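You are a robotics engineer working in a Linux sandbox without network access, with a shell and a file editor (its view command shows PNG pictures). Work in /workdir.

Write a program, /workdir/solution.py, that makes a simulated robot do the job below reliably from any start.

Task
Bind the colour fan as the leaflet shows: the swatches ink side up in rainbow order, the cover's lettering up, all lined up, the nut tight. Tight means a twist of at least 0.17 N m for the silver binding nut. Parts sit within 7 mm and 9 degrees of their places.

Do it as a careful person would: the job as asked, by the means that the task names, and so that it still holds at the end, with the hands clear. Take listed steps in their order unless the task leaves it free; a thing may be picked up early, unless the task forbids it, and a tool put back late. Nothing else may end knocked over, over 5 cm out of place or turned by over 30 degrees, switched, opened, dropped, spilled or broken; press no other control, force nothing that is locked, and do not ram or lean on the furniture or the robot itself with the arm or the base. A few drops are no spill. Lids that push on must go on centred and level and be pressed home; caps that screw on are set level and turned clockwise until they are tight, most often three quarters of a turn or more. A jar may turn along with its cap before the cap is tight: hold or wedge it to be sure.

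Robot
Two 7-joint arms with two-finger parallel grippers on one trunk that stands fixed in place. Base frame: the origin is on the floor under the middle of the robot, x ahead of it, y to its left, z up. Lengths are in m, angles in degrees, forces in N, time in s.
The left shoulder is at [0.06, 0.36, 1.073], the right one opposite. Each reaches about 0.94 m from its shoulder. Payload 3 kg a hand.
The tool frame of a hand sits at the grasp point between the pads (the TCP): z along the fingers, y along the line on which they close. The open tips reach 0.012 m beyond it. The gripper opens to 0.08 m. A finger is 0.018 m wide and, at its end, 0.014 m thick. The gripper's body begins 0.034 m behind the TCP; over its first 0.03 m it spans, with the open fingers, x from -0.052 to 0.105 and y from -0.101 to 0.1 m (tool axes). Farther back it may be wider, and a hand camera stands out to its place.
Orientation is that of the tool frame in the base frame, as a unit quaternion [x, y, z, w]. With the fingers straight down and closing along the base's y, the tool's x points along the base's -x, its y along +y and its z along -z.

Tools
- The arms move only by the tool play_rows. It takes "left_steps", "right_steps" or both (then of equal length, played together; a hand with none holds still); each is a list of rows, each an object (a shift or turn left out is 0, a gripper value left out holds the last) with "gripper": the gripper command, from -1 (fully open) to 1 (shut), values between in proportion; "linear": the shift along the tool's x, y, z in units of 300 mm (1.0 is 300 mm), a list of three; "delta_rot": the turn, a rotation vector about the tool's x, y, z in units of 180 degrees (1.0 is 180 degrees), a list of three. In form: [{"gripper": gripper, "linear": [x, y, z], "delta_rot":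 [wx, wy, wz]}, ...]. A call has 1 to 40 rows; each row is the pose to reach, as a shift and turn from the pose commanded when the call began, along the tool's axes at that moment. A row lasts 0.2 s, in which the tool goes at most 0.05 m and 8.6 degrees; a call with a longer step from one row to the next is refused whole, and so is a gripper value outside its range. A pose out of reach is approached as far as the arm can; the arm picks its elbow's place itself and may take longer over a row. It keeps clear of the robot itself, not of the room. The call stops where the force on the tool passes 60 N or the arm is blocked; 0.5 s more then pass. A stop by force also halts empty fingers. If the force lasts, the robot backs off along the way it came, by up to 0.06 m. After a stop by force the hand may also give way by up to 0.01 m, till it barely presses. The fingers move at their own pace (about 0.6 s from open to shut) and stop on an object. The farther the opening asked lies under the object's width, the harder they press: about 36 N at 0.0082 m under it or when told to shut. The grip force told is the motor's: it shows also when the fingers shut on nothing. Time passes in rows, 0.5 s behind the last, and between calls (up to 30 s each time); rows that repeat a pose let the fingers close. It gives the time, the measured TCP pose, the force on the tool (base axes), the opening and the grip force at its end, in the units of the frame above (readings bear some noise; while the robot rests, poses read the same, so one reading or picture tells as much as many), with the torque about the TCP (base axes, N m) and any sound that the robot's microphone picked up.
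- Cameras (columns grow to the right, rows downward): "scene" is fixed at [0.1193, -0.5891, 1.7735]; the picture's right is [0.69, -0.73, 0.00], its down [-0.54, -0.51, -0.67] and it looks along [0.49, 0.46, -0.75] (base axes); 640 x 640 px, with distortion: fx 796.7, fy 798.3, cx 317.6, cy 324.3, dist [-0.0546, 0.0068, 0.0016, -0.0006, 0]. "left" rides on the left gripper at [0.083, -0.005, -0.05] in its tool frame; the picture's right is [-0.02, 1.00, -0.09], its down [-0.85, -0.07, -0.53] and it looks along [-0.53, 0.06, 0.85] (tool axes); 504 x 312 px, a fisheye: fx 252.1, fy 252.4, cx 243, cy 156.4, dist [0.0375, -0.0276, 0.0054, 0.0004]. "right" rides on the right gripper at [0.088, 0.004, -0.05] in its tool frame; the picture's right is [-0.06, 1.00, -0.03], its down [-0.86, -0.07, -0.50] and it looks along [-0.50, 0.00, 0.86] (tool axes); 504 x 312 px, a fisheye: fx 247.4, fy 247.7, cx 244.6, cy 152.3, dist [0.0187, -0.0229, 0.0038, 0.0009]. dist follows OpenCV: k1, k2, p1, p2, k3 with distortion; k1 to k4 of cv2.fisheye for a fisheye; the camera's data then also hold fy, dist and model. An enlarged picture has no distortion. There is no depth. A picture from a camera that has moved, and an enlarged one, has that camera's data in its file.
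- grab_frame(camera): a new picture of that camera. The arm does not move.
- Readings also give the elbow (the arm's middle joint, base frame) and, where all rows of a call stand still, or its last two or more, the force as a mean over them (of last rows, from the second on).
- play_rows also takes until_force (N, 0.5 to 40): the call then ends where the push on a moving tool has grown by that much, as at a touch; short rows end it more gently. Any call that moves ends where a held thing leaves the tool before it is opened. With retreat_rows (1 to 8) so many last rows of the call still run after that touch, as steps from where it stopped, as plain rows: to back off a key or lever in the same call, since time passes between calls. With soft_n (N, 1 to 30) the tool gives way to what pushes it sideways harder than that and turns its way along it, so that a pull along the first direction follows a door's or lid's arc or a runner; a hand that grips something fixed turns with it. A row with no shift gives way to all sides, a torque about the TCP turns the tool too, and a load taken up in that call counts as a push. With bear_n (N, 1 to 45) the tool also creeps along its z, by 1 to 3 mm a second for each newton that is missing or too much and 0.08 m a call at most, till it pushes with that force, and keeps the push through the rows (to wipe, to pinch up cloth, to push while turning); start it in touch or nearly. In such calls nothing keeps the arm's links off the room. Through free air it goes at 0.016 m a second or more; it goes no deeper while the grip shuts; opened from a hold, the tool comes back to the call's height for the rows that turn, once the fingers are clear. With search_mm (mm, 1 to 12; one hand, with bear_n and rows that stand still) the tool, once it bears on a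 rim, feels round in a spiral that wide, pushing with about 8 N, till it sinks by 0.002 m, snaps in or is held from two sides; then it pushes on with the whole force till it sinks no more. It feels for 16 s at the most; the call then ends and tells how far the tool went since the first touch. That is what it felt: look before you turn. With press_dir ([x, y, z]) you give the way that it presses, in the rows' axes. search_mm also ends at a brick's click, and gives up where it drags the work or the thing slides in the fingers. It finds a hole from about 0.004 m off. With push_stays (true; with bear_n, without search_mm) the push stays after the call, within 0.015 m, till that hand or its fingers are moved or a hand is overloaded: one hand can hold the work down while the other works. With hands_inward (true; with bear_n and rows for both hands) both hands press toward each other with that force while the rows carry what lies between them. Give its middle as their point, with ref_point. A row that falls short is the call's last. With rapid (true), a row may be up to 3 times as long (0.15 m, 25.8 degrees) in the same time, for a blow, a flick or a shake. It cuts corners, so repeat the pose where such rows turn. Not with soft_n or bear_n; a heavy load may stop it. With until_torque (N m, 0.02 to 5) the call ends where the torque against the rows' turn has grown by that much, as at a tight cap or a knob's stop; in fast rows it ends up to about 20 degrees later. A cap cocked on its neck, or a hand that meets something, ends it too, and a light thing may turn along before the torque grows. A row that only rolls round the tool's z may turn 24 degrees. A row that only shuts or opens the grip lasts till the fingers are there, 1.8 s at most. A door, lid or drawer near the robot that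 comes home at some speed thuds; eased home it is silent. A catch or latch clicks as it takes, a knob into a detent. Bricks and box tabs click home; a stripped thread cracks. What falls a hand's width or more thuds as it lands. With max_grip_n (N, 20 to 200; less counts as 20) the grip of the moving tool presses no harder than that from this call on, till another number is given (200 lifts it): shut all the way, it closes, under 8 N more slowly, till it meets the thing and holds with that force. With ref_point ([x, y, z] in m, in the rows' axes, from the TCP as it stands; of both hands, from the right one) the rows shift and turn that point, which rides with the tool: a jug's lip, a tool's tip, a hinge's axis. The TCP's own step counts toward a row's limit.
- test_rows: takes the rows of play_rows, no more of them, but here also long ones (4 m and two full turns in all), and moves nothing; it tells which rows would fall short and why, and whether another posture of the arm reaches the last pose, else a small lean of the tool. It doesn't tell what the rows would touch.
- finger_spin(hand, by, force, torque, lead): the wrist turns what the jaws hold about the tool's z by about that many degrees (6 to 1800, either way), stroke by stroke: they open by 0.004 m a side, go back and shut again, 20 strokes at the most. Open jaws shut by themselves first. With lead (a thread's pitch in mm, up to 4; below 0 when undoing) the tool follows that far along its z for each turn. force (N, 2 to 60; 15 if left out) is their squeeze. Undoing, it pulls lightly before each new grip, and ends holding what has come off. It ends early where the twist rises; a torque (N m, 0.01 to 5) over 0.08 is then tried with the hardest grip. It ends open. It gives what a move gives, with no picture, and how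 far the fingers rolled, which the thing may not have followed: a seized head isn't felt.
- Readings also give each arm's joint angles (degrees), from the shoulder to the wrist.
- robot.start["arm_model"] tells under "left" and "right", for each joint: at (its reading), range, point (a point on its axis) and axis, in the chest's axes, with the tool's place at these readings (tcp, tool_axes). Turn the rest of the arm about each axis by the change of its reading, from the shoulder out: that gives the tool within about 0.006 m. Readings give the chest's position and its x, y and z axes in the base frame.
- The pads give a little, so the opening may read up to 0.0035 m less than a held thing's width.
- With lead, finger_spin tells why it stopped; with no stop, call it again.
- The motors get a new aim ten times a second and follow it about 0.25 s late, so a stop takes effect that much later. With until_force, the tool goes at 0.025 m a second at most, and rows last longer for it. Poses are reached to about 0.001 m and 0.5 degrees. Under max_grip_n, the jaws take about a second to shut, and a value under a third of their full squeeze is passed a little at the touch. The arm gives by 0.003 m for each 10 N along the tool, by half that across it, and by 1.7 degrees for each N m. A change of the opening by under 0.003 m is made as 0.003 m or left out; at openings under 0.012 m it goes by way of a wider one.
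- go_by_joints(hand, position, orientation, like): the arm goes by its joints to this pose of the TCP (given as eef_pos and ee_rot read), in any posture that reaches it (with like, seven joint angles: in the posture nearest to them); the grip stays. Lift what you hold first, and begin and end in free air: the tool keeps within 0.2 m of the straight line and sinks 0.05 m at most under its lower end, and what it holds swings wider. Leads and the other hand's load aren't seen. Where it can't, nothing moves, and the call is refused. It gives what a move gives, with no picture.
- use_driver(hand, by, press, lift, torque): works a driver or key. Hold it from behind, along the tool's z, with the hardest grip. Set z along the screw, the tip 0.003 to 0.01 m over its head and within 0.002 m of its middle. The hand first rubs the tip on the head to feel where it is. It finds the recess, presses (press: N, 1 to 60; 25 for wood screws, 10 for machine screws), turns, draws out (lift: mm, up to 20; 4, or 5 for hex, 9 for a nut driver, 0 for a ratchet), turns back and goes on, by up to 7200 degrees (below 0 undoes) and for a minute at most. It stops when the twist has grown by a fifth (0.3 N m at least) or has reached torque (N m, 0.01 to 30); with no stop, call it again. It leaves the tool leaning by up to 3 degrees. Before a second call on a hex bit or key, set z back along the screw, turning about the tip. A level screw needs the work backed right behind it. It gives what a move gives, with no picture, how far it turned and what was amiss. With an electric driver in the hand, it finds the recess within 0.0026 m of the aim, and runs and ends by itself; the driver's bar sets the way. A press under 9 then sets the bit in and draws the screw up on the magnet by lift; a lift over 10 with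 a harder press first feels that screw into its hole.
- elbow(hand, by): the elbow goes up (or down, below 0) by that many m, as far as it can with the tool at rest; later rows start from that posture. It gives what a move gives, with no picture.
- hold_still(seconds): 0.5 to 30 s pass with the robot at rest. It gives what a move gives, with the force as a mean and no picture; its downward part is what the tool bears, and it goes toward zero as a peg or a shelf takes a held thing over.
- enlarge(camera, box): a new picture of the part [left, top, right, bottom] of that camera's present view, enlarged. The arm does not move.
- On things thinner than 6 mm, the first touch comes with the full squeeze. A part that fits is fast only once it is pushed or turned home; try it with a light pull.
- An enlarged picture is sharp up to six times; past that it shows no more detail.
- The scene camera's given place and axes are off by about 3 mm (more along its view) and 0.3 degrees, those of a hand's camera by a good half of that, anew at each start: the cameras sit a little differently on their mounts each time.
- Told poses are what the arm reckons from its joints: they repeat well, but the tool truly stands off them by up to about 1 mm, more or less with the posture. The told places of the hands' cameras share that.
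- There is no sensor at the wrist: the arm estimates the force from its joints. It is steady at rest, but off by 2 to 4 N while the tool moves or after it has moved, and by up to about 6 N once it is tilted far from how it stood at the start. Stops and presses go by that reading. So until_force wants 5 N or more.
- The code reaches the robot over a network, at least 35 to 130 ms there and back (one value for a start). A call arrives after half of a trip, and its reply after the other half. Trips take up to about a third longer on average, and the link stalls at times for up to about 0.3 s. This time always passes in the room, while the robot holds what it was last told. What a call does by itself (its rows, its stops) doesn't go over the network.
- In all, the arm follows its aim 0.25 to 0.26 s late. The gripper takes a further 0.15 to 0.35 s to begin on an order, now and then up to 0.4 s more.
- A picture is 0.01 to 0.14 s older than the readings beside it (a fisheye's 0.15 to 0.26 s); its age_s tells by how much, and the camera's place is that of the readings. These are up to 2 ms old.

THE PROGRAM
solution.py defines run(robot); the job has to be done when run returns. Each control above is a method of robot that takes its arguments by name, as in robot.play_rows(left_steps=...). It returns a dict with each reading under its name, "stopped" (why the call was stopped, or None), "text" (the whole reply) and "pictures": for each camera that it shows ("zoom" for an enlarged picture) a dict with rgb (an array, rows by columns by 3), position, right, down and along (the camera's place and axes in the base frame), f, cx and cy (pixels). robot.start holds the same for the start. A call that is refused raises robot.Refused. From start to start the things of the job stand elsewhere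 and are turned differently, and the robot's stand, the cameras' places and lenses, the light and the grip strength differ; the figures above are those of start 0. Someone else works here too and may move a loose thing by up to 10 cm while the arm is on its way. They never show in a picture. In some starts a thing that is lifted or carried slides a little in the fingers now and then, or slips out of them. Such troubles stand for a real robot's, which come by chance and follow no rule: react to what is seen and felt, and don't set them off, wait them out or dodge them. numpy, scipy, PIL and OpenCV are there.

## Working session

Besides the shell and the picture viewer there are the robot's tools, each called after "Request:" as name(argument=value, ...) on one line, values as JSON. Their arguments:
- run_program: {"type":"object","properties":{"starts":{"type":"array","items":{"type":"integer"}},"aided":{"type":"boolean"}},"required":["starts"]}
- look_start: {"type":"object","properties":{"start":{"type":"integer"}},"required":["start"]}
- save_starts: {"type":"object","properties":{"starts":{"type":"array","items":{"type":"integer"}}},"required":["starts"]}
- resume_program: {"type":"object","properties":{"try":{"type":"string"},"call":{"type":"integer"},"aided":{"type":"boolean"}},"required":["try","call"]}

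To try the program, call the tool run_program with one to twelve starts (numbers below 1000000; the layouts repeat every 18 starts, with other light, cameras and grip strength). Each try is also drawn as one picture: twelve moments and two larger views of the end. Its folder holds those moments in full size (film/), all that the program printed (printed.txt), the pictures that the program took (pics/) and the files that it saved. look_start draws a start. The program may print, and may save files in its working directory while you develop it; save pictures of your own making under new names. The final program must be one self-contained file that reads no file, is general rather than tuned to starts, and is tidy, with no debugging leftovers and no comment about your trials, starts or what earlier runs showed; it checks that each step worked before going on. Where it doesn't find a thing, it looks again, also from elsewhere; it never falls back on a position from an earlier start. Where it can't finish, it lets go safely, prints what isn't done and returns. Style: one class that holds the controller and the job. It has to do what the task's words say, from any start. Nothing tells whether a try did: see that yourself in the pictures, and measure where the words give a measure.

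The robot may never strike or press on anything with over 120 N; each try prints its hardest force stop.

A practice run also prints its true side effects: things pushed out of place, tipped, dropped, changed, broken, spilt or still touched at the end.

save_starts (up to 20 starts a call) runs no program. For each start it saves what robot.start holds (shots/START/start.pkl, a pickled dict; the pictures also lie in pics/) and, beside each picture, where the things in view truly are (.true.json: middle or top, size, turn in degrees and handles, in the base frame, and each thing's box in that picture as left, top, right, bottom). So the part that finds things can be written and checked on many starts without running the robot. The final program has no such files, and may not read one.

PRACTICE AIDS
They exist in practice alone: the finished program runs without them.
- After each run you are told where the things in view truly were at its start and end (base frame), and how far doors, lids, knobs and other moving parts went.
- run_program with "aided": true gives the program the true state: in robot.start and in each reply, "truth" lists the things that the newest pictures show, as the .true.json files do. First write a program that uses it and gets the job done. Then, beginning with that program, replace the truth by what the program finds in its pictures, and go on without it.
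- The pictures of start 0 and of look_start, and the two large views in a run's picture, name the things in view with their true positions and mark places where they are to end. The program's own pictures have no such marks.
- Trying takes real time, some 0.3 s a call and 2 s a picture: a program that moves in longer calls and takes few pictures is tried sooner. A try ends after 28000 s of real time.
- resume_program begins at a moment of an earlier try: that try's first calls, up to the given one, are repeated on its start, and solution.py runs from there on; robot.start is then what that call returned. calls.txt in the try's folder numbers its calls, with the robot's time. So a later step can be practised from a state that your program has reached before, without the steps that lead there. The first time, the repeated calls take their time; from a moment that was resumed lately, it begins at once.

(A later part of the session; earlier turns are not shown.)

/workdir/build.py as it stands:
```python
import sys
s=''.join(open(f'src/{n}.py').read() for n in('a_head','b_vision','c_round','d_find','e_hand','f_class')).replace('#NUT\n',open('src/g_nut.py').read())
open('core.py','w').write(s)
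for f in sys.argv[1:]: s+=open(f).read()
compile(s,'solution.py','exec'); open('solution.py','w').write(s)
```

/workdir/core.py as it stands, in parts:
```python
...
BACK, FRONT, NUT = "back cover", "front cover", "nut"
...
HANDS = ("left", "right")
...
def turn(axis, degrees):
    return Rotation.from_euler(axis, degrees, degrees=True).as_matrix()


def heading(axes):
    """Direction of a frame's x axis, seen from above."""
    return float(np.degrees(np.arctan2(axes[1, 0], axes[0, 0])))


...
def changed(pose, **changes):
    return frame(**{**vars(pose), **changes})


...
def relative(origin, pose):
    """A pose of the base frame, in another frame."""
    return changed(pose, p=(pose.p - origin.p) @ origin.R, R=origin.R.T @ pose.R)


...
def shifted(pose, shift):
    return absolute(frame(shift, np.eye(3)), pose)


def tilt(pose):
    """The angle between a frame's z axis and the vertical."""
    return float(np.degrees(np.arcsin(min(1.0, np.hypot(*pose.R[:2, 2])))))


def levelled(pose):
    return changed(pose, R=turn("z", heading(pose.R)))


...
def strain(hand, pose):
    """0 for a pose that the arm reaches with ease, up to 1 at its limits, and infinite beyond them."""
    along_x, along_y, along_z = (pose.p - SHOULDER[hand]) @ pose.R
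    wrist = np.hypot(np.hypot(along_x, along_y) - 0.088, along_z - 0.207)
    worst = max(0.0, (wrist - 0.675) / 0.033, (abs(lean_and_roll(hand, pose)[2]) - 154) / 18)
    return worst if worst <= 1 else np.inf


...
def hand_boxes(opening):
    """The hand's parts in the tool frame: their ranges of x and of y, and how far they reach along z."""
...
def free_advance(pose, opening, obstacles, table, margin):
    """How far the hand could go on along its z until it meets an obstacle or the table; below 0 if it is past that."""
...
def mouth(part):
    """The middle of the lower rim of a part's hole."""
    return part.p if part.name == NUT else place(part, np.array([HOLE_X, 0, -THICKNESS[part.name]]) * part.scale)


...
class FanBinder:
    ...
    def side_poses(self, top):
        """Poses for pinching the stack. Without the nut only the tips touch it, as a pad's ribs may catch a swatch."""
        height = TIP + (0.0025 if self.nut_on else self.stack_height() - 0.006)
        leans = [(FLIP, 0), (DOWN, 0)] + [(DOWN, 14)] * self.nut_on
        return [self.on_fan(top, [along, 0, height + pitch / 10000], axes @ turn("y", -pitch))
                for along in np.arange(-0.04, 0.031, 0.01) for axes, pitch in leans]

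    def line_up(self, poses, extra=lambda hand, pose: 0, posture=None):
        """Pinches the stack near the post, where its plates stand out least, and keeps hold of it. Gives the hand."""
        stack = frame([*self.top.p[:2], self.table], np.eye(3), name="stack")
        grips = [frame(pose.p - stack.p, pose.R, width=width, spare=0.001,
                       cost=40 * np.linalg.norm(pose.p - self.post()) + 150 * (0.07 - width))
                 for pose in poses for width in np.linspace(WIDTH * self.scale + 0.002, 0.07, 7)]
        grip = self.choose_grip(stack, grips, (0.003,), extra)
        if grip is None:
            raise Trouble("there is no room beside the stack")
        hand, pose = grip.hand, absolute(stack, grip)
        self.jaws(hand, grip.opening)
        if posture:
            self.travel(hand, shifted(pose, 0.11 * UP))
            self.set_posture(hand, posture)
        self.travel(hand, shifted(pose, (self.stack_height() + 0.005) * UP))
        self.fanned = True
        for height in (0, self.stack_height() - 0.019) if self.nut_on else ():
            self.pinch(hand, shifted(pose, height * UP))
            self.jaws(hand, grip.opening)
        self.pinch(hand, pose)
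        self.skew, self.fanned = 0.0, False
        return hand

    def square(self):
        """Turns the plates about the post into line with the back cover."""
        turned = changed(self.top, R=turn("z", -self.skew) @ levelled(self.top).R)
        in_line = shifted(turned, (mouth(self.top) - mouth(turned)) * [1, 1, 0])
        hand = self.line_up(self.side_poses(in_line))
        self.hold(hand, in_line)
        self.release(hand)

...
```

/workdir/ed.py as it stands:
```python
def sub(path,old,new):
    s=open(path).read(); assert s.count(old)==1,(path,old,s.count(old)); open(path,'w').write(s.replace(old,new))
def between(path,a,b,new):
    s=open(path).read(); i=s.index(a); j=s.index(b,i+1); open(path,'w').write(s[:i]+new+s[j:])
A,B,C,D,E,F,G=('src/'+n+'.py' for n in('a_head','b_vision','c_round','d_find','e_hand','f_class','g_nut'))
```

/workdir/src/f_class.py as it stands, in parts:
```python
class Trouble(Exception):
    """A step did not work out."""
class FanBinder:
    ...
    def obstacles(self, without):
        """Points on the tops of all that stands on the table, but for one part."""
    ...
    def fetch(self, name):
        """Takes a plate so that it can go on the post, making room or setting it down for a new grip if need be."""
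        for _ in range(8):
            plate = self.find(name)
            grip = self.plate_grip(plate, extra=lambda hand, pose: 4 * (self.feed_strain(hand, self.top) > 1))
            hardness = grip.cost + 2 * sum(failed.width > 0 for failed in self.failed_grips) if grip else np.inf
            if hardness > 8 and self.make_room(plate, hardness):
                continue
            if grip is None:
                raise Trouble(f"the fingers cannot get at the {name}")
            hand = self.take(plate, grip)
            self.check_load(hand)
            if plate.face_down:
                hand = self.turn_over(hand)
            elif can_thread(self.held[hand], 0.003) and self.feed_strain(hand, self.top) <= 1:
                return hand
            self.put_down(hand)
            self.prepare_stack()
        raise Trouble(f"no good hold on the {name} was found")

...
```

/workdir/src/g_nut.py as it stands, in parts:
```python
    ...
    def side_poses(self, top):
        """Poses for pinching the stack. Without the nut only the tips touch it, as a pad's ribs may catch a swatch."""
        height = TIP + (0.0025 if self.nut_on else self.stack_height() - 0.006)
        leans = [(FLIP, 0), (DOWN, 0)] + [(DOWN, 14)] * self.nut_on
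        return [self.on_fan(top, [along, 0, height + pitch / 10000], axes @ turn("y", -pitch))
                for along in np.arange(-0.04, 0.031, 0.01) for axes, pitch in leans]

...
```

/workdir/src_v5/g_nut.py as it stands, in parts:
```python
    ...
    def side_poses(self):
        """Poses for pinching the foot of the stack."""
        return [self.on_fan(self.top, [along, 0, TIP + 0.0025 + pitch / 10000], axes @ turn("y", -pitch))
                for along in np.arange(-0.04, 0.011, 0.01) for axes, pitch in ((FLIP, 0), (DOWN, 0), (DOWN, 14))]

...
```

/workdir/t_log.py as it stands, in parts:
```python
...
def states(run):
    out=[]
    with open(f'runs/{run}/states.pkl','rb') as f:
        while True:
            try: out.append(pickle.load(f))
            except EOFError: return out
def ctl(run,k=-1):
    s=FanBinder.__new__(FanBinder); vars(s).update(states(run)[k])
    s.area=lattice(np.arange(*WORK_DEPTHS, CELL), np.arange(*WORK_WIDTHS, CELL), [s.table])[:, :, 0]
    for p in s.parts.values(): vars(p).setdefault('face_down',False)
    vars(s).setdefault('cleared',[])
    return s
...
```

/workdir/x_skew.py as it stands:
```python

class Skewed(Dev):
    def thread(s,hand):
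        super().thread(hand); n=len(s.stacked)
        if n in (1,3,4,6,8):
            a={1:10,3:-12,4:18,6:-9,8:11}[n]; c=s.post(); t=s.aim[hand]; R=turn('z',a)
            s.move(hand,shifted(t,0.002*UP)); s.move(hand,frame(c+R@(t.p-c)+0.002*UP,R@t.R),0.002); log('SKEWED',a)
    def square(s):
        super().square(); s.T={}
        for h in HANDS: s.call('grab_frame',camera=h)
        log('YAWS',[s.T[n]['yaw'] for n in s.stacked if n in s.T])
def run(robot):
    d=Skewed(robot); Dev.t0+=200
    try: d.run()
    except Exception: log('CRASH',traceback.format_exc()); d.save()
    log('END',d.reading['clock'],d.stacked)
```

```bash
cd /workdir && sed -n 88,116p runs/058_start170/log.txt | cut -c1-220; sed -n 205,221p runs/058_start170/log.txt | cut -c1-220; for r in 054 055 056 057 058; do for d in runs/${r}_*; do echo $d; grep -E "SKEWED|YAWS|TROUBLE" $d/log.txt | cut -c1-100 | head -14; done; done
```

```text
  check_load -> v19 v19 <purple[5.3 0.1 3.0] h0.2 t0.1 sup=0.932 mis=0.0111>
  #78 play_rows left [633.6 97.2 759.3] y69.8 t0.3 F[0.3, 2.5, 1.6] Mz-0.06 w0.0366 g53.0 J-9 @123.5 stopped in row 11 (left hand): the force on the tool changed by as much as was asked; the commanded pose now lies on th
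  #79 play_rows left [633.7 97.1 759.3] y69.8 t0.3 F[0.1, 2.3, 2.0] Mz-0.13 w0.0366 g53.0 J-9 @124.8 stopped in row 3 (left hand): the force on the tool changed by as much as was asked; the commanded pose now lies on the
 #80 play_rows left [634.1 96.9 761.4] y69.8 t0.3 F[0.4, 2.2, -0.1] Mz-0.03 w0.0366 g52.5 J-9 @125.5 
 #81 play_rows left [626.5 99.9 760.9] y79.5 t0.3 F[0.5, 2.6, 1.4] Mz-0.04 w0.0366 g53.4 J-11 @127.0 
SKEWED 10
 #82 play_rows left [625.4 99.6 761.0] y79.5 t0.3 F[0.4, 3.3, 1.4] Mz-0.08 w0.0466 g0.1 J-11 @128.2 
 #83 play_rows left [625.0 99.5 775.7] y79.5 t0.3 F[-0.7, 3.9, 1.6] Mz-0.16 w0.0466 g0.0 J-12 @129.5 
 clings -> False v20 
 #85 play_rows left [625.8 99.7 828.6] y79.5 t0.3 F[-1.9, 3.4, 0.2] Mz-0.02 w0.0466 g0.1 J-13 @130.8 
  #86 play_rows left [625.3 99.8 848.3] y79.5 t0.3 F[0.3, 3.8, 0.8] Mz-0.01 w0.0466 g0.1 J-14 @131.7 
 look_at_laid -> <purple[624.5 94.0 749.2] h-100.9 t0.0 sup=1 mis=0.0105> v21 
 on_post -> True v21 
SAVED 87 purple 0.949
ADD_PLATE blue
 SQUARE
  choose_grip -> <[-3.7 -30.0 16.4] h-110.9 t0.0 cos=2.2 ope=0.076 left> v21 
  #88 play_rows left [625.4 99.8 848.6] y79.5 t0.3 F[0.0, 4.0, 0.7] Mz-0.02 w0.0756 g0.1 J-14 @133.0 
  #89 play_rows left [620.1 64.1 828.5] y69.1 t0.2 F[-0.7, 4.5, -0.4] Mz-0.12 w0.0756 g0.0 J-11 @134.0 
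  #90 play_rows left [620.8 64.2 770.1] y69.2 t0.1 F[-1.0, 3.5, 1.4] Mz-0.15 w0.0756 g0.1 J-10 @135.7 
  #91 play_rows left [620.6 63.5 754.7] y69.2 t0.1 F[-1.6, 3.0, 1.5] Mz-0.16 w0.0756 g0.1 J-9 @137.3 
  #92 play_rows left [620.5 63.6 754.8] y69.2 t0.1 F[-1.6, 2.8, 1.4] Mz-0.16 w0.0404 g52.6 J-9 @138.6 
  #93 play_rows left [620.5 63.6 754.8] y69.2 t0.1 F[-1.6, 2.9, 1.5] Mz-0.15 w0.0504 g0.1 J-9 @139.8 
  #94 play_rows left [621.1 63.9 770.4] y69.2 t0.2 F[-0.3, 4.4, -1.0] Mz-0.12 w0.0504 g0.2 J-10 @141.1 
  clings -> False v22 
  #96 play_rows left [620.9 63.6 828.4] y69.2 t0.2 F[-0.8, 4.0, 0.4] Mz-0.27 w0.0504 g0.1 J-11 @142.3 
YAWS [70.0, 80.0]
 FETCH blue
   #99 play_rows left [759.3 151.8 853.5] y-16.8 t0.2 F[-1.3, 4.9, 0.5] Mz-0.08 w0.0504 g0.1 J4 @145.6 
 on_post -> True v43 
SAVED 172 teal 0.954
ADD_PLATE green
 SQUARE
  choose_grip -> <[-14.4 -26.7 22.2] h-101.3 t0.0 cos=2 ope=0.076 left> v43 
  #173 play_rows left [638.4 102.2 848.9] y67.3 t2.1 F[-1.3, 4.3, 1.0] Mz-0.07 w0.076 g0.0 J-13 @242.7 
  #174 play_rows left [620.0 64.6 829.0] y78.8 t0.2 F[-2.3, 2.4, 0.0] Mz-0.1 w0.076 g0.1 J-16 @243.7 
  #175 play_rows left [619.9 63.3 782.0] y78.7 t0.0 F[0.9, 2.2, 0.5] Mz-0.12 w0.076 g0.0 J-14 @245.5 
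  #176 play_rows left [619.5 64.2 760.7] y78.7 t0.0 F[-1.6, 2.1, 2.3] Mz-0.12 w0.076 g0.1 J-13 @247.2 
  #177 play_rows left [619.6 64.0 760.7] y78.7 t0.0 F[-1.2, 2.5, 1.1] Mz-0.09 w0.0402 g53.2 J-13 @249.0 
  #178 play_rows left [619.6 64.0 760.7] y78.7 t0.0 F[-1.1, 2.3, 1.2] Mz-0.09 w0.0502 g0.1 J-13 @250.1 
  #179 play_rows left [620.1 63.8 775.8] y78.7 t0.0 F[-2.4, 0.7, 1.0] Mz-0.08 w0.0502 g0.1 J-14 @251.5 
  clings -> False v44 
  #181 play_rows left [619.8 64.0 828.6] y78.7 t0.0 F[0.7, 4.8, -1.4] Mz-0.11 w0.0502 g0.1 J-16 @252.7 
YAWS [69.0, 79.0, 79.0, 69.0]
 FETCH green
   #184 play_rows left [418.4 550.2 957.7] y0.2 t0.3 F[-1.1, 3.3, -0.5] Mz-0.19 w0.0502 g0.1 J-41 @256.3 
runs/054_start170
runs/055_start170
runs/056_start170
runs/057_start170
runs/058_start155
SKEWED 10
YAWS [75.0, 74.0]
SKEWED -12
YAWS [75.0, 74.0, 74.0, 74.0]
SKEWED 18
YAWS [75.0, 74.0, 74.0, 75.0, 73.0]
SKEWED -9
SKEWED 11
TROUBLE tighten the plates could not be lined up # 488 v 119
YAWS [73.0, 72.0, 72.0, 72.0, 72.0, 72.0, 71.0, 71.0, 71.0]
runs/058_start159
SKEWED 10
YAWS [-76.0, -77.0]
SKEWED -12
YAWS [-77.0, -78.0, -78.0, -80.0]
SKEWED 18
YAWS [-76.0, -77.0, -77.0, -78.0, -73.0]
SKEWED -9
YAWS [-77.0, -77.0, -81.0, -80.0, -72.0, -72.0, -72.0]
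SKEWED 11
YAWS [-76.0, -77.0, -82.0, -82.0, -73.0, -73.0, -72.0, -72.0, -68.0]
runs/058_start163
SKEWED 10
YAWS [-77.0, -78.0]
TROUBLE thread the teal slipped out of the fingers # 163 v 40
TROUBLE add_plate the teal slipped out of the fingers # 222 v 54
YAWS [-77.0, -78.0, -78.0, -77.0]
SKEWED 18
YAWS [-76.0, -77.0, -77.0, -77.0, -78.0]
SKEWED -9
YAWS [-76.0, -77.0, -77.0, -76.0, -77.0, -78.0, -76.0]
SKEWED 11
YAWS [-75.0, -76.0, -76.0, -76.0, -77.0, -80.0, -78.0, -76.0, -65.0]
runs/058_start170
SKEWED 10
YAWS [70.0, 80.0]
SKEWED -12
YAWS [69.0, 79.0, 79.0, 69.0]
SKEWED 18
TROUBLE square the plates could not be lined up # 224 v 53
TROUBLE square the plates could not be lined up # 231 v 53
YAWS [72.0, 81.0, 81.0, 68.0, 81.0]
SKEWED -9
YAWS [72.0, 82.0, 79.0, 67.0, 78.0, 82.0, 77.0]
SKEWED 11
YAWS [71.0, 80.0, 78.0, 64.0, 80.0, 86.0, 80.0, 77.0, 85.0]
TROUBLE seat the nut slipped out of the fingers # 428 v 100
TROUBLE tighten the plates could not be lined up # 538 v 124
```

```bash
cd /workdir && python3 - <<'E'
from ed import *
sub(G,"np.arange(-0.04, 0.031, 0.01)","np.arange(-0.04, 0.011, 0.01)")
E
grep -n "arange(-0.04" src/g_nut.py; python3 build.py dev.py x_skew.py
```

```text
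12:                for along in np.arange(-0.04, 0.011, 0.01) for axes, pitch in leans]
```

Request:
run_program(starts=[170,159,163,171], aided=true)

```text
start 170: the program ran to its end; ended at 295 s after 209 calls; force stops 0; side effects: none; picture: runs/059_start170/film.png
truly, at the start (base frame, m): fan back cover middle [0.635, 0.196, 0.76], turned -35.0 degrees; purple swatch middle [0.802, 0.298, 0.755], turned 168.0 degrees; blue swatch middle [0.763, 0.153, 0.755], turned 157.0 degrees; teal swatch middle [0.825, 0.369, 0.755], turned 165.0 degrees; green swatch middle [0.83, -0.269, 0.755], turned -168.0 degrees; yellow swatch middle [0.783, -0.042, 0.755], turned -171.0 degrees; orange swatch middle [0.815, -0.196, 0.755], turned 16.0 degrees; red swatch middle [0.779, 0.218, 0.755], turned -11.0 degrees; fan front cover middle [0.803, -0.123, 0.755], turned 172.0 degrees; silver binding nut middle [0.64, -0.315, 0.747], turned 98.0 degrees; drying rack middle [0.813, -0.155, 0.746], turned -79.0 degrees
truly, at the end (base frame, m): fan back cover middle [0.632, 0.089, 0.76], turned 67.0 degrees; purple swatch middle [0.633, 0.089, 0.748], turned 66.0 degrees; blue swatch middle [0.633, 0.089, 0.751], turned 66.0 degrees; teal swatch middle [0.633, 0.089, 0.754], turned 66.0 degrees; green swatch middle [0.617, 0.093, 0.757], turned 89.0 degrees; yellow swatch middle [0.783, -0.042, 0.755], turned -171.0 degrees; orange swatch middle [0.815, -0.196, 0.755], turned 16.0 degrees; red swatch middle [0.779, 0.218, 0.755], turned -11.0 degrees; fan front cover middle [0.803, -0.123, 0.755], turned 172.0 degrees; drying rack middle [0.797, 0.258, 0.746], turned -106.0 degrees; drying rack middle [0.813, -0.155, 0.746], turned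 -79.0 degrees; colour fan leaflet middle [1.0, -0.032, 0.876], turned -89.0 degrees
Stopped because there is no room beside the stack. Not done: adding the yellow, adding the orange, adding the red, adding the front cover, binding the fan with the nut.

start 159: the program ran to its end; ended at 150 s after 93 calls; force stops 0; side effects: none; picture: runs/059_start159/film.png
truly, at the start (base frame, m): fan back cover middle [0.682, 0.282, 0.765], turned -84.0 degrees; purple swatch middle [0.791, -0.034, 0.756], turned -3.0 degrees; blue swatch middle [0.82, 0.395, 0.756], turned 7.0 degrees; teal swatch middle [0.84, 0.197, 0.75], turned 18.0 degrees; green swatch middle [0.788, -0.104, 0.756], turned -3.0 degrees; yellow swatch middle [0.824, 0.314, 0.756], turned 6.0 degrees; orange swatch middle [0.784, -0.173, 0.756], turned -3.0 degrees; red swatch middle [0.837, 0.257, 0.753], turned 6.0 degrees; fan front cover middle [0.795, 0.035, 0.756], turned -3.0 degrees; silver binding nut middle [0.874, 0.102, 0.751], turned -68.0 degrees; drying rack middle [0.769, -0.076, 0.748], turned -84.0 degrees
truly, at the end (base frame, m): fan back cover middle [0.677, 0.046, 0.765], turned -77.0 degrees; purple swatch middle [0.684, 0.048, 0.754], turned -67.0 degrees; blue swatch middle [0.82, 0.395, 0.756], turned 7.0 degrees; teal swatch middle [0.84, 0.197, 0.75], turned 18.0 degrees; green swatch middle [0.788, -0.104, 0.756], turned -3.0 degrees; yellow swatch middle [0.824, 0.314, 0.756], turned 6.0 degrees; orange swatch middle [0.784, -0.173, 0.756], turned -3.0 degrees; red swatch middle [0.837, 0.257, 0.753], turned 6.0 degrees; fan front cover middle [0.888, 0.047, 0.743], turned -1.0 degrees; silver binding nut middle [0.874, 0.102, 0.751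], turned -68.0 degrees; drying rack middle [0.769, -0.076, 0.748], turned -84.0 degrees; drying rack middle [0.845, 0.336, 0.748], turned -55.0 degrees; colour fan leaflet middle [1.095, 0.188, 0.866], turned -80.0 degrees
Stopped because there is no room beside the stack. Not done: adding the blue, adding the teal, adding the green, adding the yellow, adding the orange, adding the red, adding the front cover, binding the fan with the nut.

start 163: the program ran to its end; ended at 808 s after 667 calls; force stops 0; side effects: none; picture: runs/059_start163/film.png
truly, at the start (base frame, m): fan back cover middle [0.598, -0.114, 0.754], turned -64.0 degrees; purple swatch middle [0.715, -0.125, 0.746], turned -21.0 degrees; blue swatch middle [0.596, 0.393, 0.746], turned 19.0 degrees; teal swatch middle [0.663, 0.2, 0.733], turned 17.0 degrees; green swatch middle [0.731, -0.189, 0.746], turned -1.0 degrees; yellow swatch middle [0.618, 0.33, 0.746], turned 19.0 degrees; orange swatch middle [0.729, -0.256, 0.746], turned -1.0 degrees; red swatch middle [0.641, 0.267, 0.746], turned 20.0 degrees; fan front cover middle [0.732, -0.041, 0.747], turned -13.0 degrees; silver binding nut middle [0.611, -0.322, 0.74], turned -1.0 degrees; drying rack middle [0.602, 0.349, 0.738], turned -89.0 degrees; drying rack middle [0.716, -0.137, 0.738], turned -103.0 degrees; colour fan leaflet middle [0.916, -0.074, 0.867], turned -88.0 degrees
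truly, at the end (base frame, m): fan back cover middle [0.581, -0.11, 0.754], turned -79.0 degrees; purple swatch middle [0.58, -0.11, 0.742], turned -78.0 degrees; blue swatch middle [0.581, -0.11, 0.745], turned -78.0 degrees; teal swatch middle [0.581, -0.11, 0.748], turned -78.0 degrees; green swatch middle [0.581, -0.11, 0.751], turned -78.0 degrees; yellow swatch middle [0.581, -0.11, 0.754], turned -78.0 degrees; orange swatch middle [0.581, -0.11, 0.756], turned -78.0 degrees; red swatch middle [0.58, -0.11, 0.759], turned -79.0 degrees; fan front cover middle [0.58, -0.11, 0.763], turned -79.0 degrees; silver binding nut middle [0.572, -0.067, 0.774], turned -132.0 degrees; drying rack middle [0.603, 0.347, 0.738], turned -89.0 degrees

start 171: the program ran to its end; ended at 374 s after 274 calls; force stops 0; side effects: none; picture: runs/059_start171/film.png
truly, at the start (base frame, m): fan back cover middle [0.684, 0.27, 0.772], turned -75.0 degrees; purple swatch middle [0.828, 0.167, 0.764], turned 2.0 degrees; blue swatch middle [0.825, 0.312, 0.764], turned 1.0 degrees; teal swatch middle [0.829, 0.105, 0.764], turned 1.0 degrees; green swatch middle [0.778, -0.246, 0.764], turned -1.0 degrees; yellow swatch middle [0.813, 0.224, 0.764], turned -5.0 degrees; orange swatch middle [0.788, -0.385, 0.759], turned 0.0 degrees; red swatch middle [0.803, -0.296, 0.764], turned -3.0 degrees; fan front cover middle [0.785, -0.177, 0.763], turned 1.0 degrees; silver binding nut middle [0.724, 0.059, 0.758], turned -61.0 degrees; drying rack middle [0.835, 0.178, 0.755], turned -100.0 degrees
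truly, at the end (base frame, m): fan back cover middle [0.639, 0.079, 0.772], turned 70.0 degrees; purple swatch middle [0.639, 0.079, 0.76], turned 70.0 degrees; blue swatch middle [0.639, 0.079, 0.763], turned 70.0 degrees; teal swatch middle [0.64, 0.079, 0.766], turned 69.0 degrees; green swatch middle [0.625, 0.083, 0.769], turned 89.0 degrees; yellow swatch middle [0.814, 0.225, 0.764], turned -5.0 degrees; orange swatch middle [0.788, -0.385, 0.759], turned 0.0 degrees; red swatch middle [0.803, -0.296, 0.764], turned -3.0 degrees; fan front cover middle [0.785, -0.177, 0.763], turned 1.0 degrees; silver binding nut middle [0.724, 0.059, 0.758], turned -61.0 degrees; drying rack middle [0.836, 0.182, 0.755], turned -101.0 degrees; colour fan leaflet middle [1.023, 0.056, 0.883], turned -95.0 degrees
Stopped because there is no room beside the stack. Not done: adding the yellow, adding the orange, adding the red, adding the front cover, binding the fan with the nut.
```

```bash
cd /workdir && cat src/e_hand.py | sed -n 1,75p; grep -n -A8 "SKEWED" runs/059_start159/log.txt | cut -c1-200 | head -30; tail -22 runs/059_start159/log.txt | cut -c1-200; cat t_log.py
```

```text
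def azimuth(hand, point):
    x, y, _ = point - SHOULDER[hand]
    return float(np.degrees(np.arctan2(y, x)))


def lean_and_roll(hand, pose):
    """A tool's lean as a rotation vector, its turn about the vertical, and that turn from the wrist's mid-range."""
    lean = unit(np.cross(-UP, pose.R[:, 2])) * np.arctan2(np.hypot(*pose.R[:2, 2]), -pose.R[2, 2])
    middle = azimuth(hand, pose.p) - 45 * SIDE[hand]
    twist = wrap(heading(Rotation.from_rotvec(-lean).as_matrix() @ pose.R @ DOWN) - middle)
    return lean, middle + twist, twist


def strain(hand, pose):
    """0 for a pose that the arm reaches with ease, up to 1 at its limits, and infinite beyond them."""
    along_x, along_y, along_z = (pose.p - SHOULDER[hand]) @ pose.R
    wrist = np.hypot(np.hypot(along_x, along_y) - 0.088, along_z - 0.207)
    worst = max(0.0, (wrist - 0.675) / 0.033, (abs(lean_and_roll(hand, pose)[2]) - 154) / 18)
    return worst if worst <= 1 else np.inf


def gripper_command(opening):
    return {"gripper": float(np.clip(1 - opening / 0.04, -1, 1))}


def hand_boxes(opening):
    """The hand's parts in the tool frame: their ranges of x and of y, and how far they reach along z."""
    boxes = [(-0.026, 0.026, -0.103, 0.103, -0.031), (-0.054, 0.107, -0.021, 0.021, -0.041)]
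    finger = (0.009, 0, 0.0145, TIP), (0.011, 0, 0.021, -0.006), (0.012, 0.01, 0.027, -0.015)
    for half_width, inner, outer, reach in finger:
        near, far = opening / 2 + inner, opening / 2 + outer
        boxes += [(-half_width, half_width, near, far, reach), (-half_width, half_width, -far, -near, reach)]
    return np.array(boxes)


def free_advance(pose, opening, obstacles, table, margin):
    """How far the hand could go on along its z until it meets an obstacle or the table; below 0 if it is past that."""
    x0, x1, y0, y1, reach = hand_boxes(opening).T
    x, y, z = ((obstacles - pose.p) @ pose.R).T[..., None]
    under = (x > x0 - margin) & (x < x1 + margin) & (y > y0 - margin) & (y < y1 + margin)
    lowest = min(place(pose, np.stack([xs, ys, reach], 1))[:, 2].min() for xs in (x0, x1) for ys in (y0, y1))
    return float(np.min((z - reach)[under], initial=(table - lowest) / pose.R[2, 2]))


def mouth(part):
    """The middle of the lower rim of a part's hole."""
    return part.p if part.name == NUT else place(part, np.array([HOLE_X, 0, -THICKNESS[part.name]]) * part.scale)


def can_thread(held, leeway=0.0):
    """Whether a part lies square enough in the hand, and a plate with its hole in view."""
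    in_view = held.R[0, 0] > 0.9 and 0.032 - leeway < mouth(held)[0] < 0.07 + leeway
    return tilt(held) < 7 and (in_view or held.name == NUT)


def feels_tight(twists):
    """Whether twist readings show a tight nut: by a clear stop, or by enough twist over more than a stroke."""
    earlier, later = np.array(twists[-39:-15]), twists[-15:]
    lasting = np.sum(earlier > TIGHT_TWIST + TWIST_ERROR) >= 5 and np.mean(later) > TWIST_ERROR
    return twists[-1] > FULL_TWIST or lasting


def plate_grips(plate):
    """Ways to take a plate by its long edges, as tool poses in its frame, each with a cost."""
    half, roll = LENGTH * plate.scale / 2, np.degrees(np.arcsin(plate.R[2, 1]))
    at_lower_edge = frame(-abs(plate.R[2, 1]) * WIDTH / 2 * plate.R[2], turn("x", -roll))
    for yaw in (0, 180):
        for pitch in (0, -12, 12, -24, 24):
            axes = turn("z", yaw) @ FLIP @ turn("y", pitch)
            for along in np.linspace(0.004 - half, half - 0.004, 39):
                grip = frame([along, 0, -GRIP_DEPTH] - TIP * axes[:, 2], axes,
                             width=WIDTH * plate.scale, spare=GRIP_DEPTH - 0.0012)
                direct = can_thread(relative(absolute(plate, grip), plate))
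100:SKEWED 10
101- #88 play_rows right [679.2 61.2 764.9] y-67.3 t0.6 F[0.2, -0.8, 0.0] Mz-0.02 w0.0515 g0.0 J2 @146.8 
102- #89 play_rows right [679.0 61.3 779.7] y-67.3 t0.6 F[0.6, 0.4, -0.6] Mz-0.07 w0.0515 g0.0 J2 @148.2 
103- clings -> False v21 
104- #91 play_rows right [679.1 61.3 830.8] y-67.3 t0.6 F[1.0, 0.1, -1.4] Mz-0.04 w0.0515 g0.1 J2 @149.4 
105-  #92 play_rows right [678.8 61.3 851.6] y-67.3 t0.6 F[0.1, 0.3, -0.4] Mz-0.08 w0.0515 g0.0 J2 @150.4 
106- look_at_laid -> <purple[685.0 46.9 753.0] h112.9 t0.0 sup=0.97 mis=0.00726> v22 
107- on_post -> True v22 
108-SAVED 93 purple 1.074
         ~~~~~^^
  File "solution.py", line 1845, in run
    self.persist(self.park, hand)
    ~~~~~~~~~~~~^^^^^^^^^^^^^^^^^
  File "solution.py", line 1904, in persist
    r=super().persist(step,*a); s.save(); return r
  File "solution.py", line 1828, in persist
    step(*arguments)
    ~~~~^^^^^^^^^^^^
  File "solution.py", line 820, in park
    self.move(hand, rest)
    ~~~~~~~~~^^^^^^^^^^^^
  File "solution.py", line 782, in move
    stopped = self.call("play_rows", **{f"{hand}_steps": rows}, **options)["stopped"]
              ~~~~~~~~~^^^^^^^^^^^^^^^^^^^^^^^^^^^^^^^^^^^^^^^^^^^^^^^^^^^
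  File "solution.py", line 1869, in call
    if s.reading['clock']-s.t0>1150 or s.troubles>7: raise SystemError('cut off')
                                                     ^^^^^^^^^^^^^^^^^^^^^^^^^^^^
SystemError: cut off

SAVED 93 purple 1.074
END 150.4 ['back cover', 'purple']
import pickle,cv2,numpy as np
from core import *
import core
def states(run):
    out=[]
    with open(f'runs/{run}/states.pkl','rb') as f:
        while True:
            try: out.append(pickle.load(f))
            except EOFError: return out
def ctl(run,k=-1):
    s=FanBinder.__new__(FanBinder); vars(s).update(states(run)[k])
    s.area=lattice(np.arange(*WORK_DEPTHS, CELL), np.arange(*WORK_WIDTHS, CELL), [s.table])[:, :, 0]
    for p in s.parts.values(): vars(p).setdefault('face_down',False)
    vars(s).setdefault('cleared',[])
    return s
def raw(run):
    out={}
    with open(f'runs/{run}/views.pkl','rb') as f:
        while True:
            try: t=pickle.load(f); out[t[0]]=t
            except EOFError: return out
def getview(run,n,s=None):
    s=s or ctl(run); _,pic,cam,tool,op,hand,held=raw(run)[n]
    pic=dict(pic,rgb=cv2.imread(f'runs/{run}/v{n:03d}.jpg')[:,:,::-1])
    if n<=6: cam=shifted(cam,-tool.R@s.camera_error[hand])
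    v=make_view(pic,cam,tool,op,s.area[::3,::3][s.bare[::3,::3]],getattr(s,"table_tints",{hand:[]})[hand]); v.hand=hand; v.held=held and changed(held,face_down=getattr(held,'face_down',False)); v.n=n; v.im=np.ascontiguousarray(pic['rgb'][:,:,::-1]); return v
def dots(v,pts,col=(0,0,255),im=None,k=1):
    for p in project(v,np.asarray(pts).reshape(-1,3)): cv2.circle(v.im if im is None else im,tuple(int(x) for x in np.round(((p+.5)*k-.5)*8)),8,col,-1,cv2.LINE_AA,3)
```

```bash
cd /workdir && python3 build.py >/dev/null; cat > t_sq.py <<'E'
from t_log import *
import sys
for run in sys.argv[1:]:
    s=ctl(run); print(run,'skew',s.skew,s.stacked,s.fanned,s.scale)
    turned = changed(s.top, R=turn("z", -s.skew) @ levelled(s.top).R)
    in_line = shifted(turned, (mouth(s.top) - mouth(turned)) * [1, 1, 0])
    ob=s.obstacles('stack')
    for pose in s.side_poses(in_line):
        r=[]
        for w in (0.05,0.06,0.07,0.076):
            r.append(round(free_advance(pose,w,ob,s.table,0.003)*1000,1))
        x0, x1, y0, y1, reach = hand_boxes(0.076).T
        x, y, z = ((ob - pose.p) @ pose.R).T[..., None]; m=.003
        under = (x > x0 - m) & (x < x1 + m) & (y > y0 - m) & (y < y1 + m)
        d=np.where(under,z-reach,9); i,j=np.unravel_index(d.argmin(),d.shape)
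        print(np.round(relative(in_line,pose).p*1000),r,[round(strain(h,pose),2) for h in HANDS],np.round(((ob[i]-pose.p)@pose.R)*1000),j,round((ob[i][2]-s.table)*1000,1))
E
python3 t_sq.py 059_start159 059_start170 059_start171
```

```text
059_start159 skew 9.609819958865899 ['back cover', 'purple'] False 1.0737499999999998
[-40.  -0.   6.] [-8.5, -26.5, -26.6, -26.6] [0.0, 0.0] [ 11.  49. -15.] 2 32.4
[-40.  -0.   6.] [-8.5, -26.5, -26.6, -26.6] [inf, 0.0] [-11. -49. -15.] 3 32.4
[-30.   0.   6.] [-8.5, -26.5, -26.6, -26.6] [0.0, 0.0] [  9.  51. -15.] 2 32.4
[-30.   0.   6.] [-8.5, -26.5, -26.6, -26.6] [inf, 0.0] [ -9. -51. -15.] 3 32.4
[-20.  -0.   6.] [-8.5, -8.7, -26.7, -26.7] [0.0, 0.0] [ 10.  55. -15.] 2 32.5
[-20.  -0.   6.] [-8.5, -8.7, -26.7, -26.7] [inf, 0.0] [-10. -55. -15.] 3 32.5
[-10.   0.   6.] [-8.5, -8.7, -26.7, -26.7] [0.0, 0.01] [ -0.  55. -15.] 2 32.5
[-10.   0.   6.] [-8.5, -8.7, -26.7, -26.7] [inf, 0.0] [  0. -55. -15.] 3 32.5
[ 0. -0.  6.] [-8.5, -8.7, -8.8, -26.7] [0.0, 0.05] [-10.  55. -15.] 2 32.5
[ 0. -0.  6.] [-8.5, -8.7, -8.8, -26.7] [inf, 0.0] [ 10. -55. -15.] 3 32.5
[10. -0.  6.] [-8.5, -8.5, -8.8, -8.8] [0.0, 0.09] [ -9.  58. -15.] 4 32.6
[10. -0.  6.] [-8.5, -8.5, -8.8, -8.8] [inf, 0.0] [  9. -58. -15.] 5 32.6
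059_start170 skew 19.956677031011765 ['back cover', 'purple', 'blue', 'teal', 'green'] False 0.9537499999999999
[-40.  -0.   6.] [-7.5, -7.5, -7.5, -7.5] [0.0, np.float64(0.18)] [-5. 52.  5.] 2 20.6
[-40.  -0.   6.] [-7.5, -7.5, -7.5, -7.5] [0.0, 0.53] [  5. -52.   5.] 3 20.6
[-30.   0.   6.] [-7.5, -7.5, -7.5, -7.5] [0.0, 0.0] [-11.  50.   5.] 2 20.6
[-30.   0.   6.] [-7.5, -7.5, -7.5, -7.5] [0.0, 0.55] [ 11. -50.   5.] 3 20.6
[-20.  -0.   6.] [-7.5, -7.5, -7.5, -7.5] [0.0, 0.0] [-10.  46.   5.] 2 20.6
[-20.  -0.   6.] [-7.5, -7.5, -7.5, -7.5] [0.0, 0.57] [ 10. -46.   5.] 3 20.6
[-10.   0.   6.] [-7.5, -7.5, -7.5, -7.5] [0.0, 0.0] [-9. 42.  5.] 2 20.6
[-10.   0.   6.] [-7.5, -7.5, -7.5, -7.5] [0.0, 0.59] [  9. -42.   5.] 3 20.6
[0. 0. 6.] [-7.5, -7.5, -7.5, -7.5] [0.0, 0.0] [-11.  40.   5.] 2 20.6
[0. 0. 6.] [-7.5, -7.5, -7.5, -7.5] [0.0, 0.61] [ 11. -40.   5.] 3 20.6
[10. -0.  6.] [-7.5, -7.5, -7.5, -7.5] [0.0, 0.0] [-10.  36.   5.] 2 20.6
[10. -0.  6.] [-7.5, -7.5, -7.5, -7.5] [0.0, 0.64] [ 10. -36.   5.] 3 20.6
059_start171 skew 19.096164894920975 ['back cover', 'purple', 'blue', 'teal', 'green'] False 1.0487499999999998
[-40.  -0.   6.] [-7.5, -7.5, -7.5, -7.5] [0.0, np.float64(0.15)] [-11.  52.   5.] 2 22.5
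[-40.  -0.   6.] [-7.5, -7.5, -7.5, -7.5] [0.0, 0.66] [ 11. -52.   5.] 3 22.5
[-30.  -0.   6.] [-7.5, -7.5, -7.5, -7.5] [0.0, 0.0] [-11.  44.   5.] 2 22.5
[-30.  -0.   6.] [-7.5, -7.5, -7.5, -7.5] [0.0, 0.68] [ 11. -44.   5.] 3 22.5
[-20.   0.   6.] [-7.5, -7.5, -7.5, -7.5] [0.0, 0.0] [-11.  49.   5.] 2 22.5
[-20.   0.   6.] [-7.5, -7.5, -7.5, -7.5] [0.0, 0.7] [ 11. -49.   5.] 3 22.5
[-10.   0.   6.] [-7.5, -7.5, -7.5, -7.5] [0.0, 0.0] [-11.  41.   5.] 2 22.5
[-10.   0.   6.] [-7.5, -7.5, -7.5, -7.5] [0.0, 0.73] [ 11. -41.   5.] 3 22.5
[0. 0. 6.] [-7.5, -7.5, -7.5, -7.5] [0.0, 0.0] [-12.  42.   5.] 2 22.5
[0. 0. 6.] [-7.5, -7.5, -7.5, -7.5] [0.0, 0.75] [ 12. -42.   5.] 3 22.5
[10. -0.  6.] [-7.5, -7.5, -7.5, -7.5] [0.0, 0.0] [-10.  38.   5.] 2 22.5
[10. -0.  6.] [-7.5, -7.5, -7.5, -7.5] [0.0, 0.77] [ 10. -38.   5.] 3 22.5
```

```bash
cd /workdir && python3 - <<'E'
from t_log import *
for k,st in enumerate(states('059_start159')):
    s=ctl('059_start159',k)
    print(k,[(n,np.round(p.p*1000-[0,0,s.table*1000]).tolist(),round(heading(p.R)),round(tilt(p),1),round(getattr(p,'support',0),2)) for n,p in s.parts.items() if n in (FRONT,NUT,BACK)])
E
sed -n 1,60p runs/059_start159/log.txt | cut -c1-170; grep -n "def outdates" -A14 src/*.py
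```

```text
0 [('back cover', [679.0, 281.0, 8.0], 96, 0.0, 0.93), ('front cover', [795.0, 34.0, 18.0], 177, 12.0, 0.77), ('nut', [873.0, 100.0, 0.0], 0, 0.0, 0.36)]
1 [('back cover', [676.0, 45.0, 8.0], 103, 0.0, 0.97), ('front cover', [795.0, 34.0, 18.0], 177, 12.0, 0.77), ('nut', [873.0, 100.0, 0.0], 0, 0.0, 0.36)]
2 [('back cover', [677.0, 45.0, 8.0], 103, 0.0, 0.87), ('front cover', [795.0, 34.0, 18.0], 177, 12.0, 0.77), ('nut', [873.0, 100.0, 0.0], 0, 0.0, 0.36)]
3 [('back cover', [677.0, 45.0, 8.0], 103, 0.0, 0.87), ('front cover', [795.0, 34.0, 18.0], 177, 12.0, 0.77), ('nut', [873.0, 100.0, 0.0], 0, 0.0, 0.36)]
4 [('back cover', [677.0, 45.0, 8.0], 103, 0.0, 0.87), ('front cover', [795.0, 34.0, 18.0], 177, 12.0, 0.77), ('nut', [873.0, 100.0, 0.0], 0, 0.0, 0.36)]
5 [('back cover', [677.0, 45.0, 8.0], 103, 0.0, 0.87), ('front cover', [795.0, 34.0, 18.0], 177, 12.0, 0.77), ('nut', [873.0, 100.0, 0.0], 0, 0.0, 0.36)]
6 [('back cover', [677.0, 45.0, 8.0], 103, 0.0, 0.87), ('front cover', [795.0, 34.0, 18.0], 177, 12.0, 0.77), ('nut', [873.0, 100.0, 0.0], 0, 0.0, 0.36)]
#1 play_rows left [318.9 690.4 998.3] y-0.2 t0.1 F[0.2, 0.1, 0.0] Mz0.0 w0.06 g0.1 J1 @1.0 
#2 play_rows right [420.4 -549.0 965.7] y0.0 t0.0 F[0.9, -0.3, 0.7] Mz-0.13 w0.08 g0.0 J-23 @4.7 
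#3 go_by_joints right [420.6 -550.2 965.4] y0.0 t0.0 F[0.7, -0.2, 0.4] Mz-0.07 w0.08 g0.1 J-2 @6.9  TEXT 
#4 play_rows left [580.5 80.1 999.3] y-0.2 t0.1 F[0.8, 2.9, 0.3] Mz0.13 w0.06 g0.0 J49 @11.2 
#6 play_rows left [579.6 250.4 1000.1] y0.2 t0.1 F[0.8, 0.3, 1.1] Mz0.09 w0.06 g0.0 J44 @13.3 
#8 play_rows left [579.4 420.3 1000.0] y0.2 t0.1 F[1.9, 0.9, -0.2] Mz-0.08 w0.06 g0.2 J33 @15.3 
#10 play_rows right [420.3 -550.4 965.3] y-0.1 t0.0 F[0.4, 0.3, -0.2] Mz-0.02 w0.06 g0.0 J-2 @16.7 
#11 play_rows left [419.8 549.8 965.2] y0.2 t0.3 F[3.8, 1.4, -0.9] Mz-0.02 w0.06 g0.1 J24 @18.5 
#12 go_by_joints left [420.0 549.8 965.3] y0.2 t0.0 F[3.0, 2.1, -1.8] Mz-0.04 w0.06 g0.1 J1 @19.9  TEXT 
#13 play_rows right [579.5 -79.6 999.5] y-0.1 t0.0 F[0.7, -0.3, 0.1] Mz-0.02 w0.06 g0.1 J30 @23.5 
#15 play_rows right [579.2 -250.0 999.7] y0.0 t0.1 F[1.0, 0.4, 0.4] Mz-0.05 w0.06 g0.0 J23 @25.6 
#17 play_rows right [579.8 -420.2 999.8] y0.0 t0.1 F[1.0, 1.3, 0.9] Mz-0.01 w0.06 g0.0 J13 @27.6 
#19 play_rows right [579.8 -420.0 999.9] y0.0 t0.0 F[1.0, 1.4, 1.0] Mz-0.02 w0.0 g35.4 J13 @34.3 
#20 play_rows right [802.0 -290.7 833.0] y-0.1 t0.2 F[1.1, 0.6, -0.6] Mz-0.06 w0.0 g34.9 J14 @36.4 
#21 play_rows right [802.2 -291.1 769.3] y0.0 t0.0 F[1.1, 0.1, 0.3] Mz-0.01 w0.0 g34.8 J12 @38.4 
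#22 play_rows right [802.0 -290.8 753.2] y0.0 t0.0 F[1.3, -0.6, 0.2] Mz0.04 w0.0 g34.4 J12 @41.3 stopped in row 11 (right hand): the force on the tool changed by as much 
#23 play_rows right [801.9 -290.7 753.2] y0.0 t0.0 F[1.1, -0.8, 0.1] Mz0.03 w0.0 g35.0 J12 @42.4 stopped in row 3 (right hand): the force on the tool changed by as much a
#24 play_rows right [801.2 -291.4 830.6] y0.0 t0.0 F[0.5, -0.5, -0.7] Mz-0.02 w0.0 g34.6 J13 @43.9 
#25 play_rows right [801.5 -291.5 831.1] y-0.1 t0.0 F[0.3, -0.6, 0.0] Mz-0.05 w0.06 g0.0 J13 @45.2 
SURVEY 0.7412 1.0549436073048775 {'left': '[-1.9 -0.5 1.2]', 'right': '[-1.4 -0.2 1.0]'} []
TRUE 0.741 1.0666666666666667
SAVED 25 back cover 1.055
PLACE_STACK
  #26 play_rows right [419.8 -550.6 960.2] y-0.0 t0.3 F[0.2, -0.2, -0.1] Mz0.01 w0.06 g0.1 J4 @50.3 
  #27 play_rows left [679.1 280.9 846.0] y-7.5 t0.2 F[1.3, 0.8, 0.7] Mz-0.04 w0.06 g0.0 J13 @53.2 
 find -> <back cover[681.7 281.5 749.6] h96.2 t0.0 sup=0.982 mis=0.02> v7 true [0.682, 0.282, 0.765] 96.0 0
 choose_spot -> <back cover[676.0 45.0 749.6] h103.0 t0.0> v7 
 choose_grip -> <[46.4 0.0 38.3] h0.0 t0.0 cos=0.731 ope=0.0244 left> v7 
 TAKE <back cover[681.7 281.5 749.6] h96.2 t0.0 sup=0.982 mis=0.02> <[46.4 0.0 38.3] h0.0 t0.0 cos=0.731 ope=0.0244 left>
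  #29 play_rows left [679.1 281.1 846.2] y-7.5 t0.3 F[1.2, 0.8, 0.8] Mz-0.05 w0.024 g0.0 J13 @62.4 
  #30 play_rows left [676.5 328.0 831.8] y-83.8 t0.3 F[1.0, 0.3, 0.0] Mz0.08 w0.024 g0.0 J25 @64.9 
  #31 play_rows left [676.6 328.3 823.4] y-83.7 t0.3 F[2.9, 0.8, 0.1] Mz0.19 w0.024 g0.1 J25 @66.0 
  #33 play_rows left [676.8 327.4 808.4] y-83.7 t0.3 F[2.7, 0.9, 0.5] Mz0.12 w0.024 g0.1 J24 @67.1 
  #34 play_rows left [676.7 327.8 787.7] y-83.7 t0.2 F[1.5, 2.5, 0.4] Mz0.05 w0.024 g0.1 J23 @69.9 
  #35 play_rows left [676.7 327.8 787.7] y-83.7 t0.2 F[1.4, 2.4, 0.6] Mz0.09 w0.0071 g45.1 J23 @70.8 
  #36 play_rows left [676.9 327.6 799.9] y-83.7 t0.2 F[1.0, 2.2, -1.1] Mz0.14 w0.0071 g45.3 J23 @72.2 
  #37 play_rows left [676.4 327.5 830.9] y-83.7 t0.0 F[2.6, 1.2, -0.4] Mz0.03 w0.0071 g45.0 J26 @73.1 
 take -> left v8 
 PUT_DOWN left <back cover[676.0 45.0 749.6] h103.0 t0.0>
  #38 play_rows left [665.2 91.0 833.1] y-77.2 t0.2 F[2.1, 1.9, -1.9] Mz0.07 w0.0071 g44.9 J26 @75.3 
  #39 play_rows left [665.4 90.2 787.6] y-76.7 t0.2 F[1.0, 0.2, 0.7] Mz0.13 w0.0071 g45.5 J24 @79.4 stopped in row 17 (left hand): the force on the tool changed by as muc
  #40 play_rows left [665.3 90.3 787.6] y-76.7 t0.2 F[0.8, 0.5, 1.5] Mz0.11 w0.0071 g44.7 J24 @80.5 stopped in row 2 (left hand): the force on the tool changed by as much
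  #41 play_rows left [665.3 90.3 787.5] y-76.7 t0.2 F[1.3, 0.2, 0.5] Mz0.12 w0.0171 g0.0 J24 @81.4 
  #42 play_rows left [665.7 91.0 802.4] y-76.7 t0.2 F[2.2, 2.6, 1.5] Mz0.04 w0.0171 g0.0 J24 @82.8 
  #43 play_rows left [665.2 90.8 830.6] y-76.7 t0.2 F[2.5, 2.1, 0.9] Mz-0.01 w0.0171 g0.0 J25 @83.7 
  #44 play_rows left [676.4 44.9 845.9] y-27.4 t0.2 F[1.0, 2.6, 0.9] Mz0.09 w0.0171 g0.2 J16 @86.1 
 find -> <back cover[676.1 45.0 749.6] h103.0 t0.0 sup=0.967 mis=0.0177> v9 true [0.677, 0.045, 0.765] 103.0 0
 choose_spot -> <back cover[676.0 45.0 749.6] h103.0 t0.0> v9 
SAVED 45 back cover 1.055
ADD_PLATE purple
 FETCH purple
   #46 play_rows left [422.3 551.6 961.4] y-0.2 t0.4 F[2.3, 0.4, 1.2] Mz0.0 w0.0171 g0.1 J-5 @97.2 
   #47 play_rows right [775.7 -42.0 852.1] y24.0 t10.0 F[0.4, -0.4, -1.0] Mz-0.01 w0.06 g0.0 J16 @101.4 
  find -> <purple[789.6 -35.3 758.7] h177.2 t0.0 sup=1 mis=0.00281> v10 true [0.791, -0.034, 0.756] 177.0 0
  choose_grip -> <[12.5 0.0 4.0] h0.0 t0.0 cos=3.34 ope=0.0502 right> v10 
  TAKE <purple[789.6 -35.3 758.7] h177.2 t0.0 sup=1 mis=0.00281> <[12.5 0.0 4.0] h0.0 t0.0 cos=3.34 ope=0.0502 right>
   #49 play_rows right [775.7 -42.1 852.2] y24.0 t10.0 F[0.3, -0.5, -0.9] Mz0.0 w0.05 g0.2 J16 @103.2 
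   #50 play_rows right [777.6 -35.3 831.1] y-2.8 t0.3 F[0.6, -0.5, 0.7] Mz0.12 w0.05 g0.1 J11 @104.5 
   #51 play_rows right [777.1 -35.4 797.9] y-2.9 t0.3 F[0.0, -0.3, -0.4] Mz0.04 w0.05 g0.1 J11 @106.1 
   #53 play_rows right [777.2 -34.2 782.9] y-2.9 t0.3 F[0.1, 0.6, 0.6] Mz0.0 w0.05 g0.1 J10 @107.2 
src/d_find.py:88:def outdates(views, plate, known):
src/d_find.py-89-    """Whether a passing sight of a plate is good enough to replace its known pose."""
src/d_find.py-90-    still_there = overhead(views, paint(known), face(known)).mean() > 0.7
src/d_find.py-91-    return plate.support > (0.85 if still_there else 0.6) and unit(views[0].p - plate.p)[2] > 0.6
src/d_find.py-92-
src/d_find.py-93-
src/d_find.py-94-def tell_ends(views, plate):
src/d_find.py-95-    """Turns a plate's frame toward its hole or post, and tells the two covers apart."""
src/d_find.py-96-    def hole(end):
src/d_find.py-97-        def rim(_, centre):
src/d_find.py-98-            return centre + HOLE_RADIUS * end.scale * ring(32) @ end.R.T, np.cross(UP, ring(32)) @ end.R.T
src/d_find.py-99-        return fit_shape(views, place(end, [HOLE_X * end.scale, 0, 0]), rim, (0.0016, 0.0008, 0)).support
src/d_find.py-100-
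src/d_find.py-101-    def lettering(end):
src/d_find.py-102-        strip = place(end, lattice(np.arange(-50, -15, 0.5), np.arange(-4, 5), [0])[:, :, 0] * 0.001 * end.scale)
```

```bash
cd /workdir && grep -c "clings -> True" runs/058_*/log.txt runs/059_*/log.txt; grep -E "SKEWED|YAWS|TROUBLE" runs/059_start163/log.txt | cut -c1-100; python3 - <<'E'
from ed import *
sub(G,'''        if grip is None:
            raise Trouble("there is no room beside the stack")''','''        if grip is None:
            self.stack_moved = True
            raise Trouble("there is no room beside the stack")''')
sub(G,'''        self.fanned = True
        for height''','''        self.fanned = self.nut_on
        for height''')
sub(G,'''        """Turns the plates about the post into line with the back cover."""
        turned = changed(self.top, R=turn("z", -self.skew) @ levelled(self.top).R)
        in_line = shifted(turned, (mouth(self.top) - mouth(turned)) * [1, 1, 0])
''','''        """Turns the plates about the post into line with the back cover. Each failed try lowers the aim."""
        turned = changed(self.top, R=turn("z", -np.clip(self.skew, -11, 11)) @ levelled(self.top).R)
        in_line = shifted(turned, (mouth(self.top) - mouth(turned)) * [1, 1, 0])
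        self.skew *= 0.6
''')
E
python3 build.py dev.py x_skew.py
```

```text
runs/058_start155/log.txt:0
runs/058_start159/log.txt:0
runs/058_start163/log.txt:0
runs/058_start170/log.txt:0
runs/059_start159/log.txt:0
runs/059_start163/log.txt:0
runs/059_start170/log.txt:0
runs/059_start171/log.txt:0
SKEWED 10
YAWS [-77.0, -76.0]
SKEWED -12
YAWS [-76.0, -76.0, -77.0, -76.0]
SKEWED 18
YAWS [-76.0, -76.0, -77.0, -76.0, -75.0]
SKEWED -9
YAWS [-76.0, -76.0, -77.0, -76.0, -75.0, -75.0, -76.0]
SKEWED 11
YAWS [-76.0, -76.0, -76.0, -75.0, -75.0, -75.0, -75.0, -75.0, -77.0]
```

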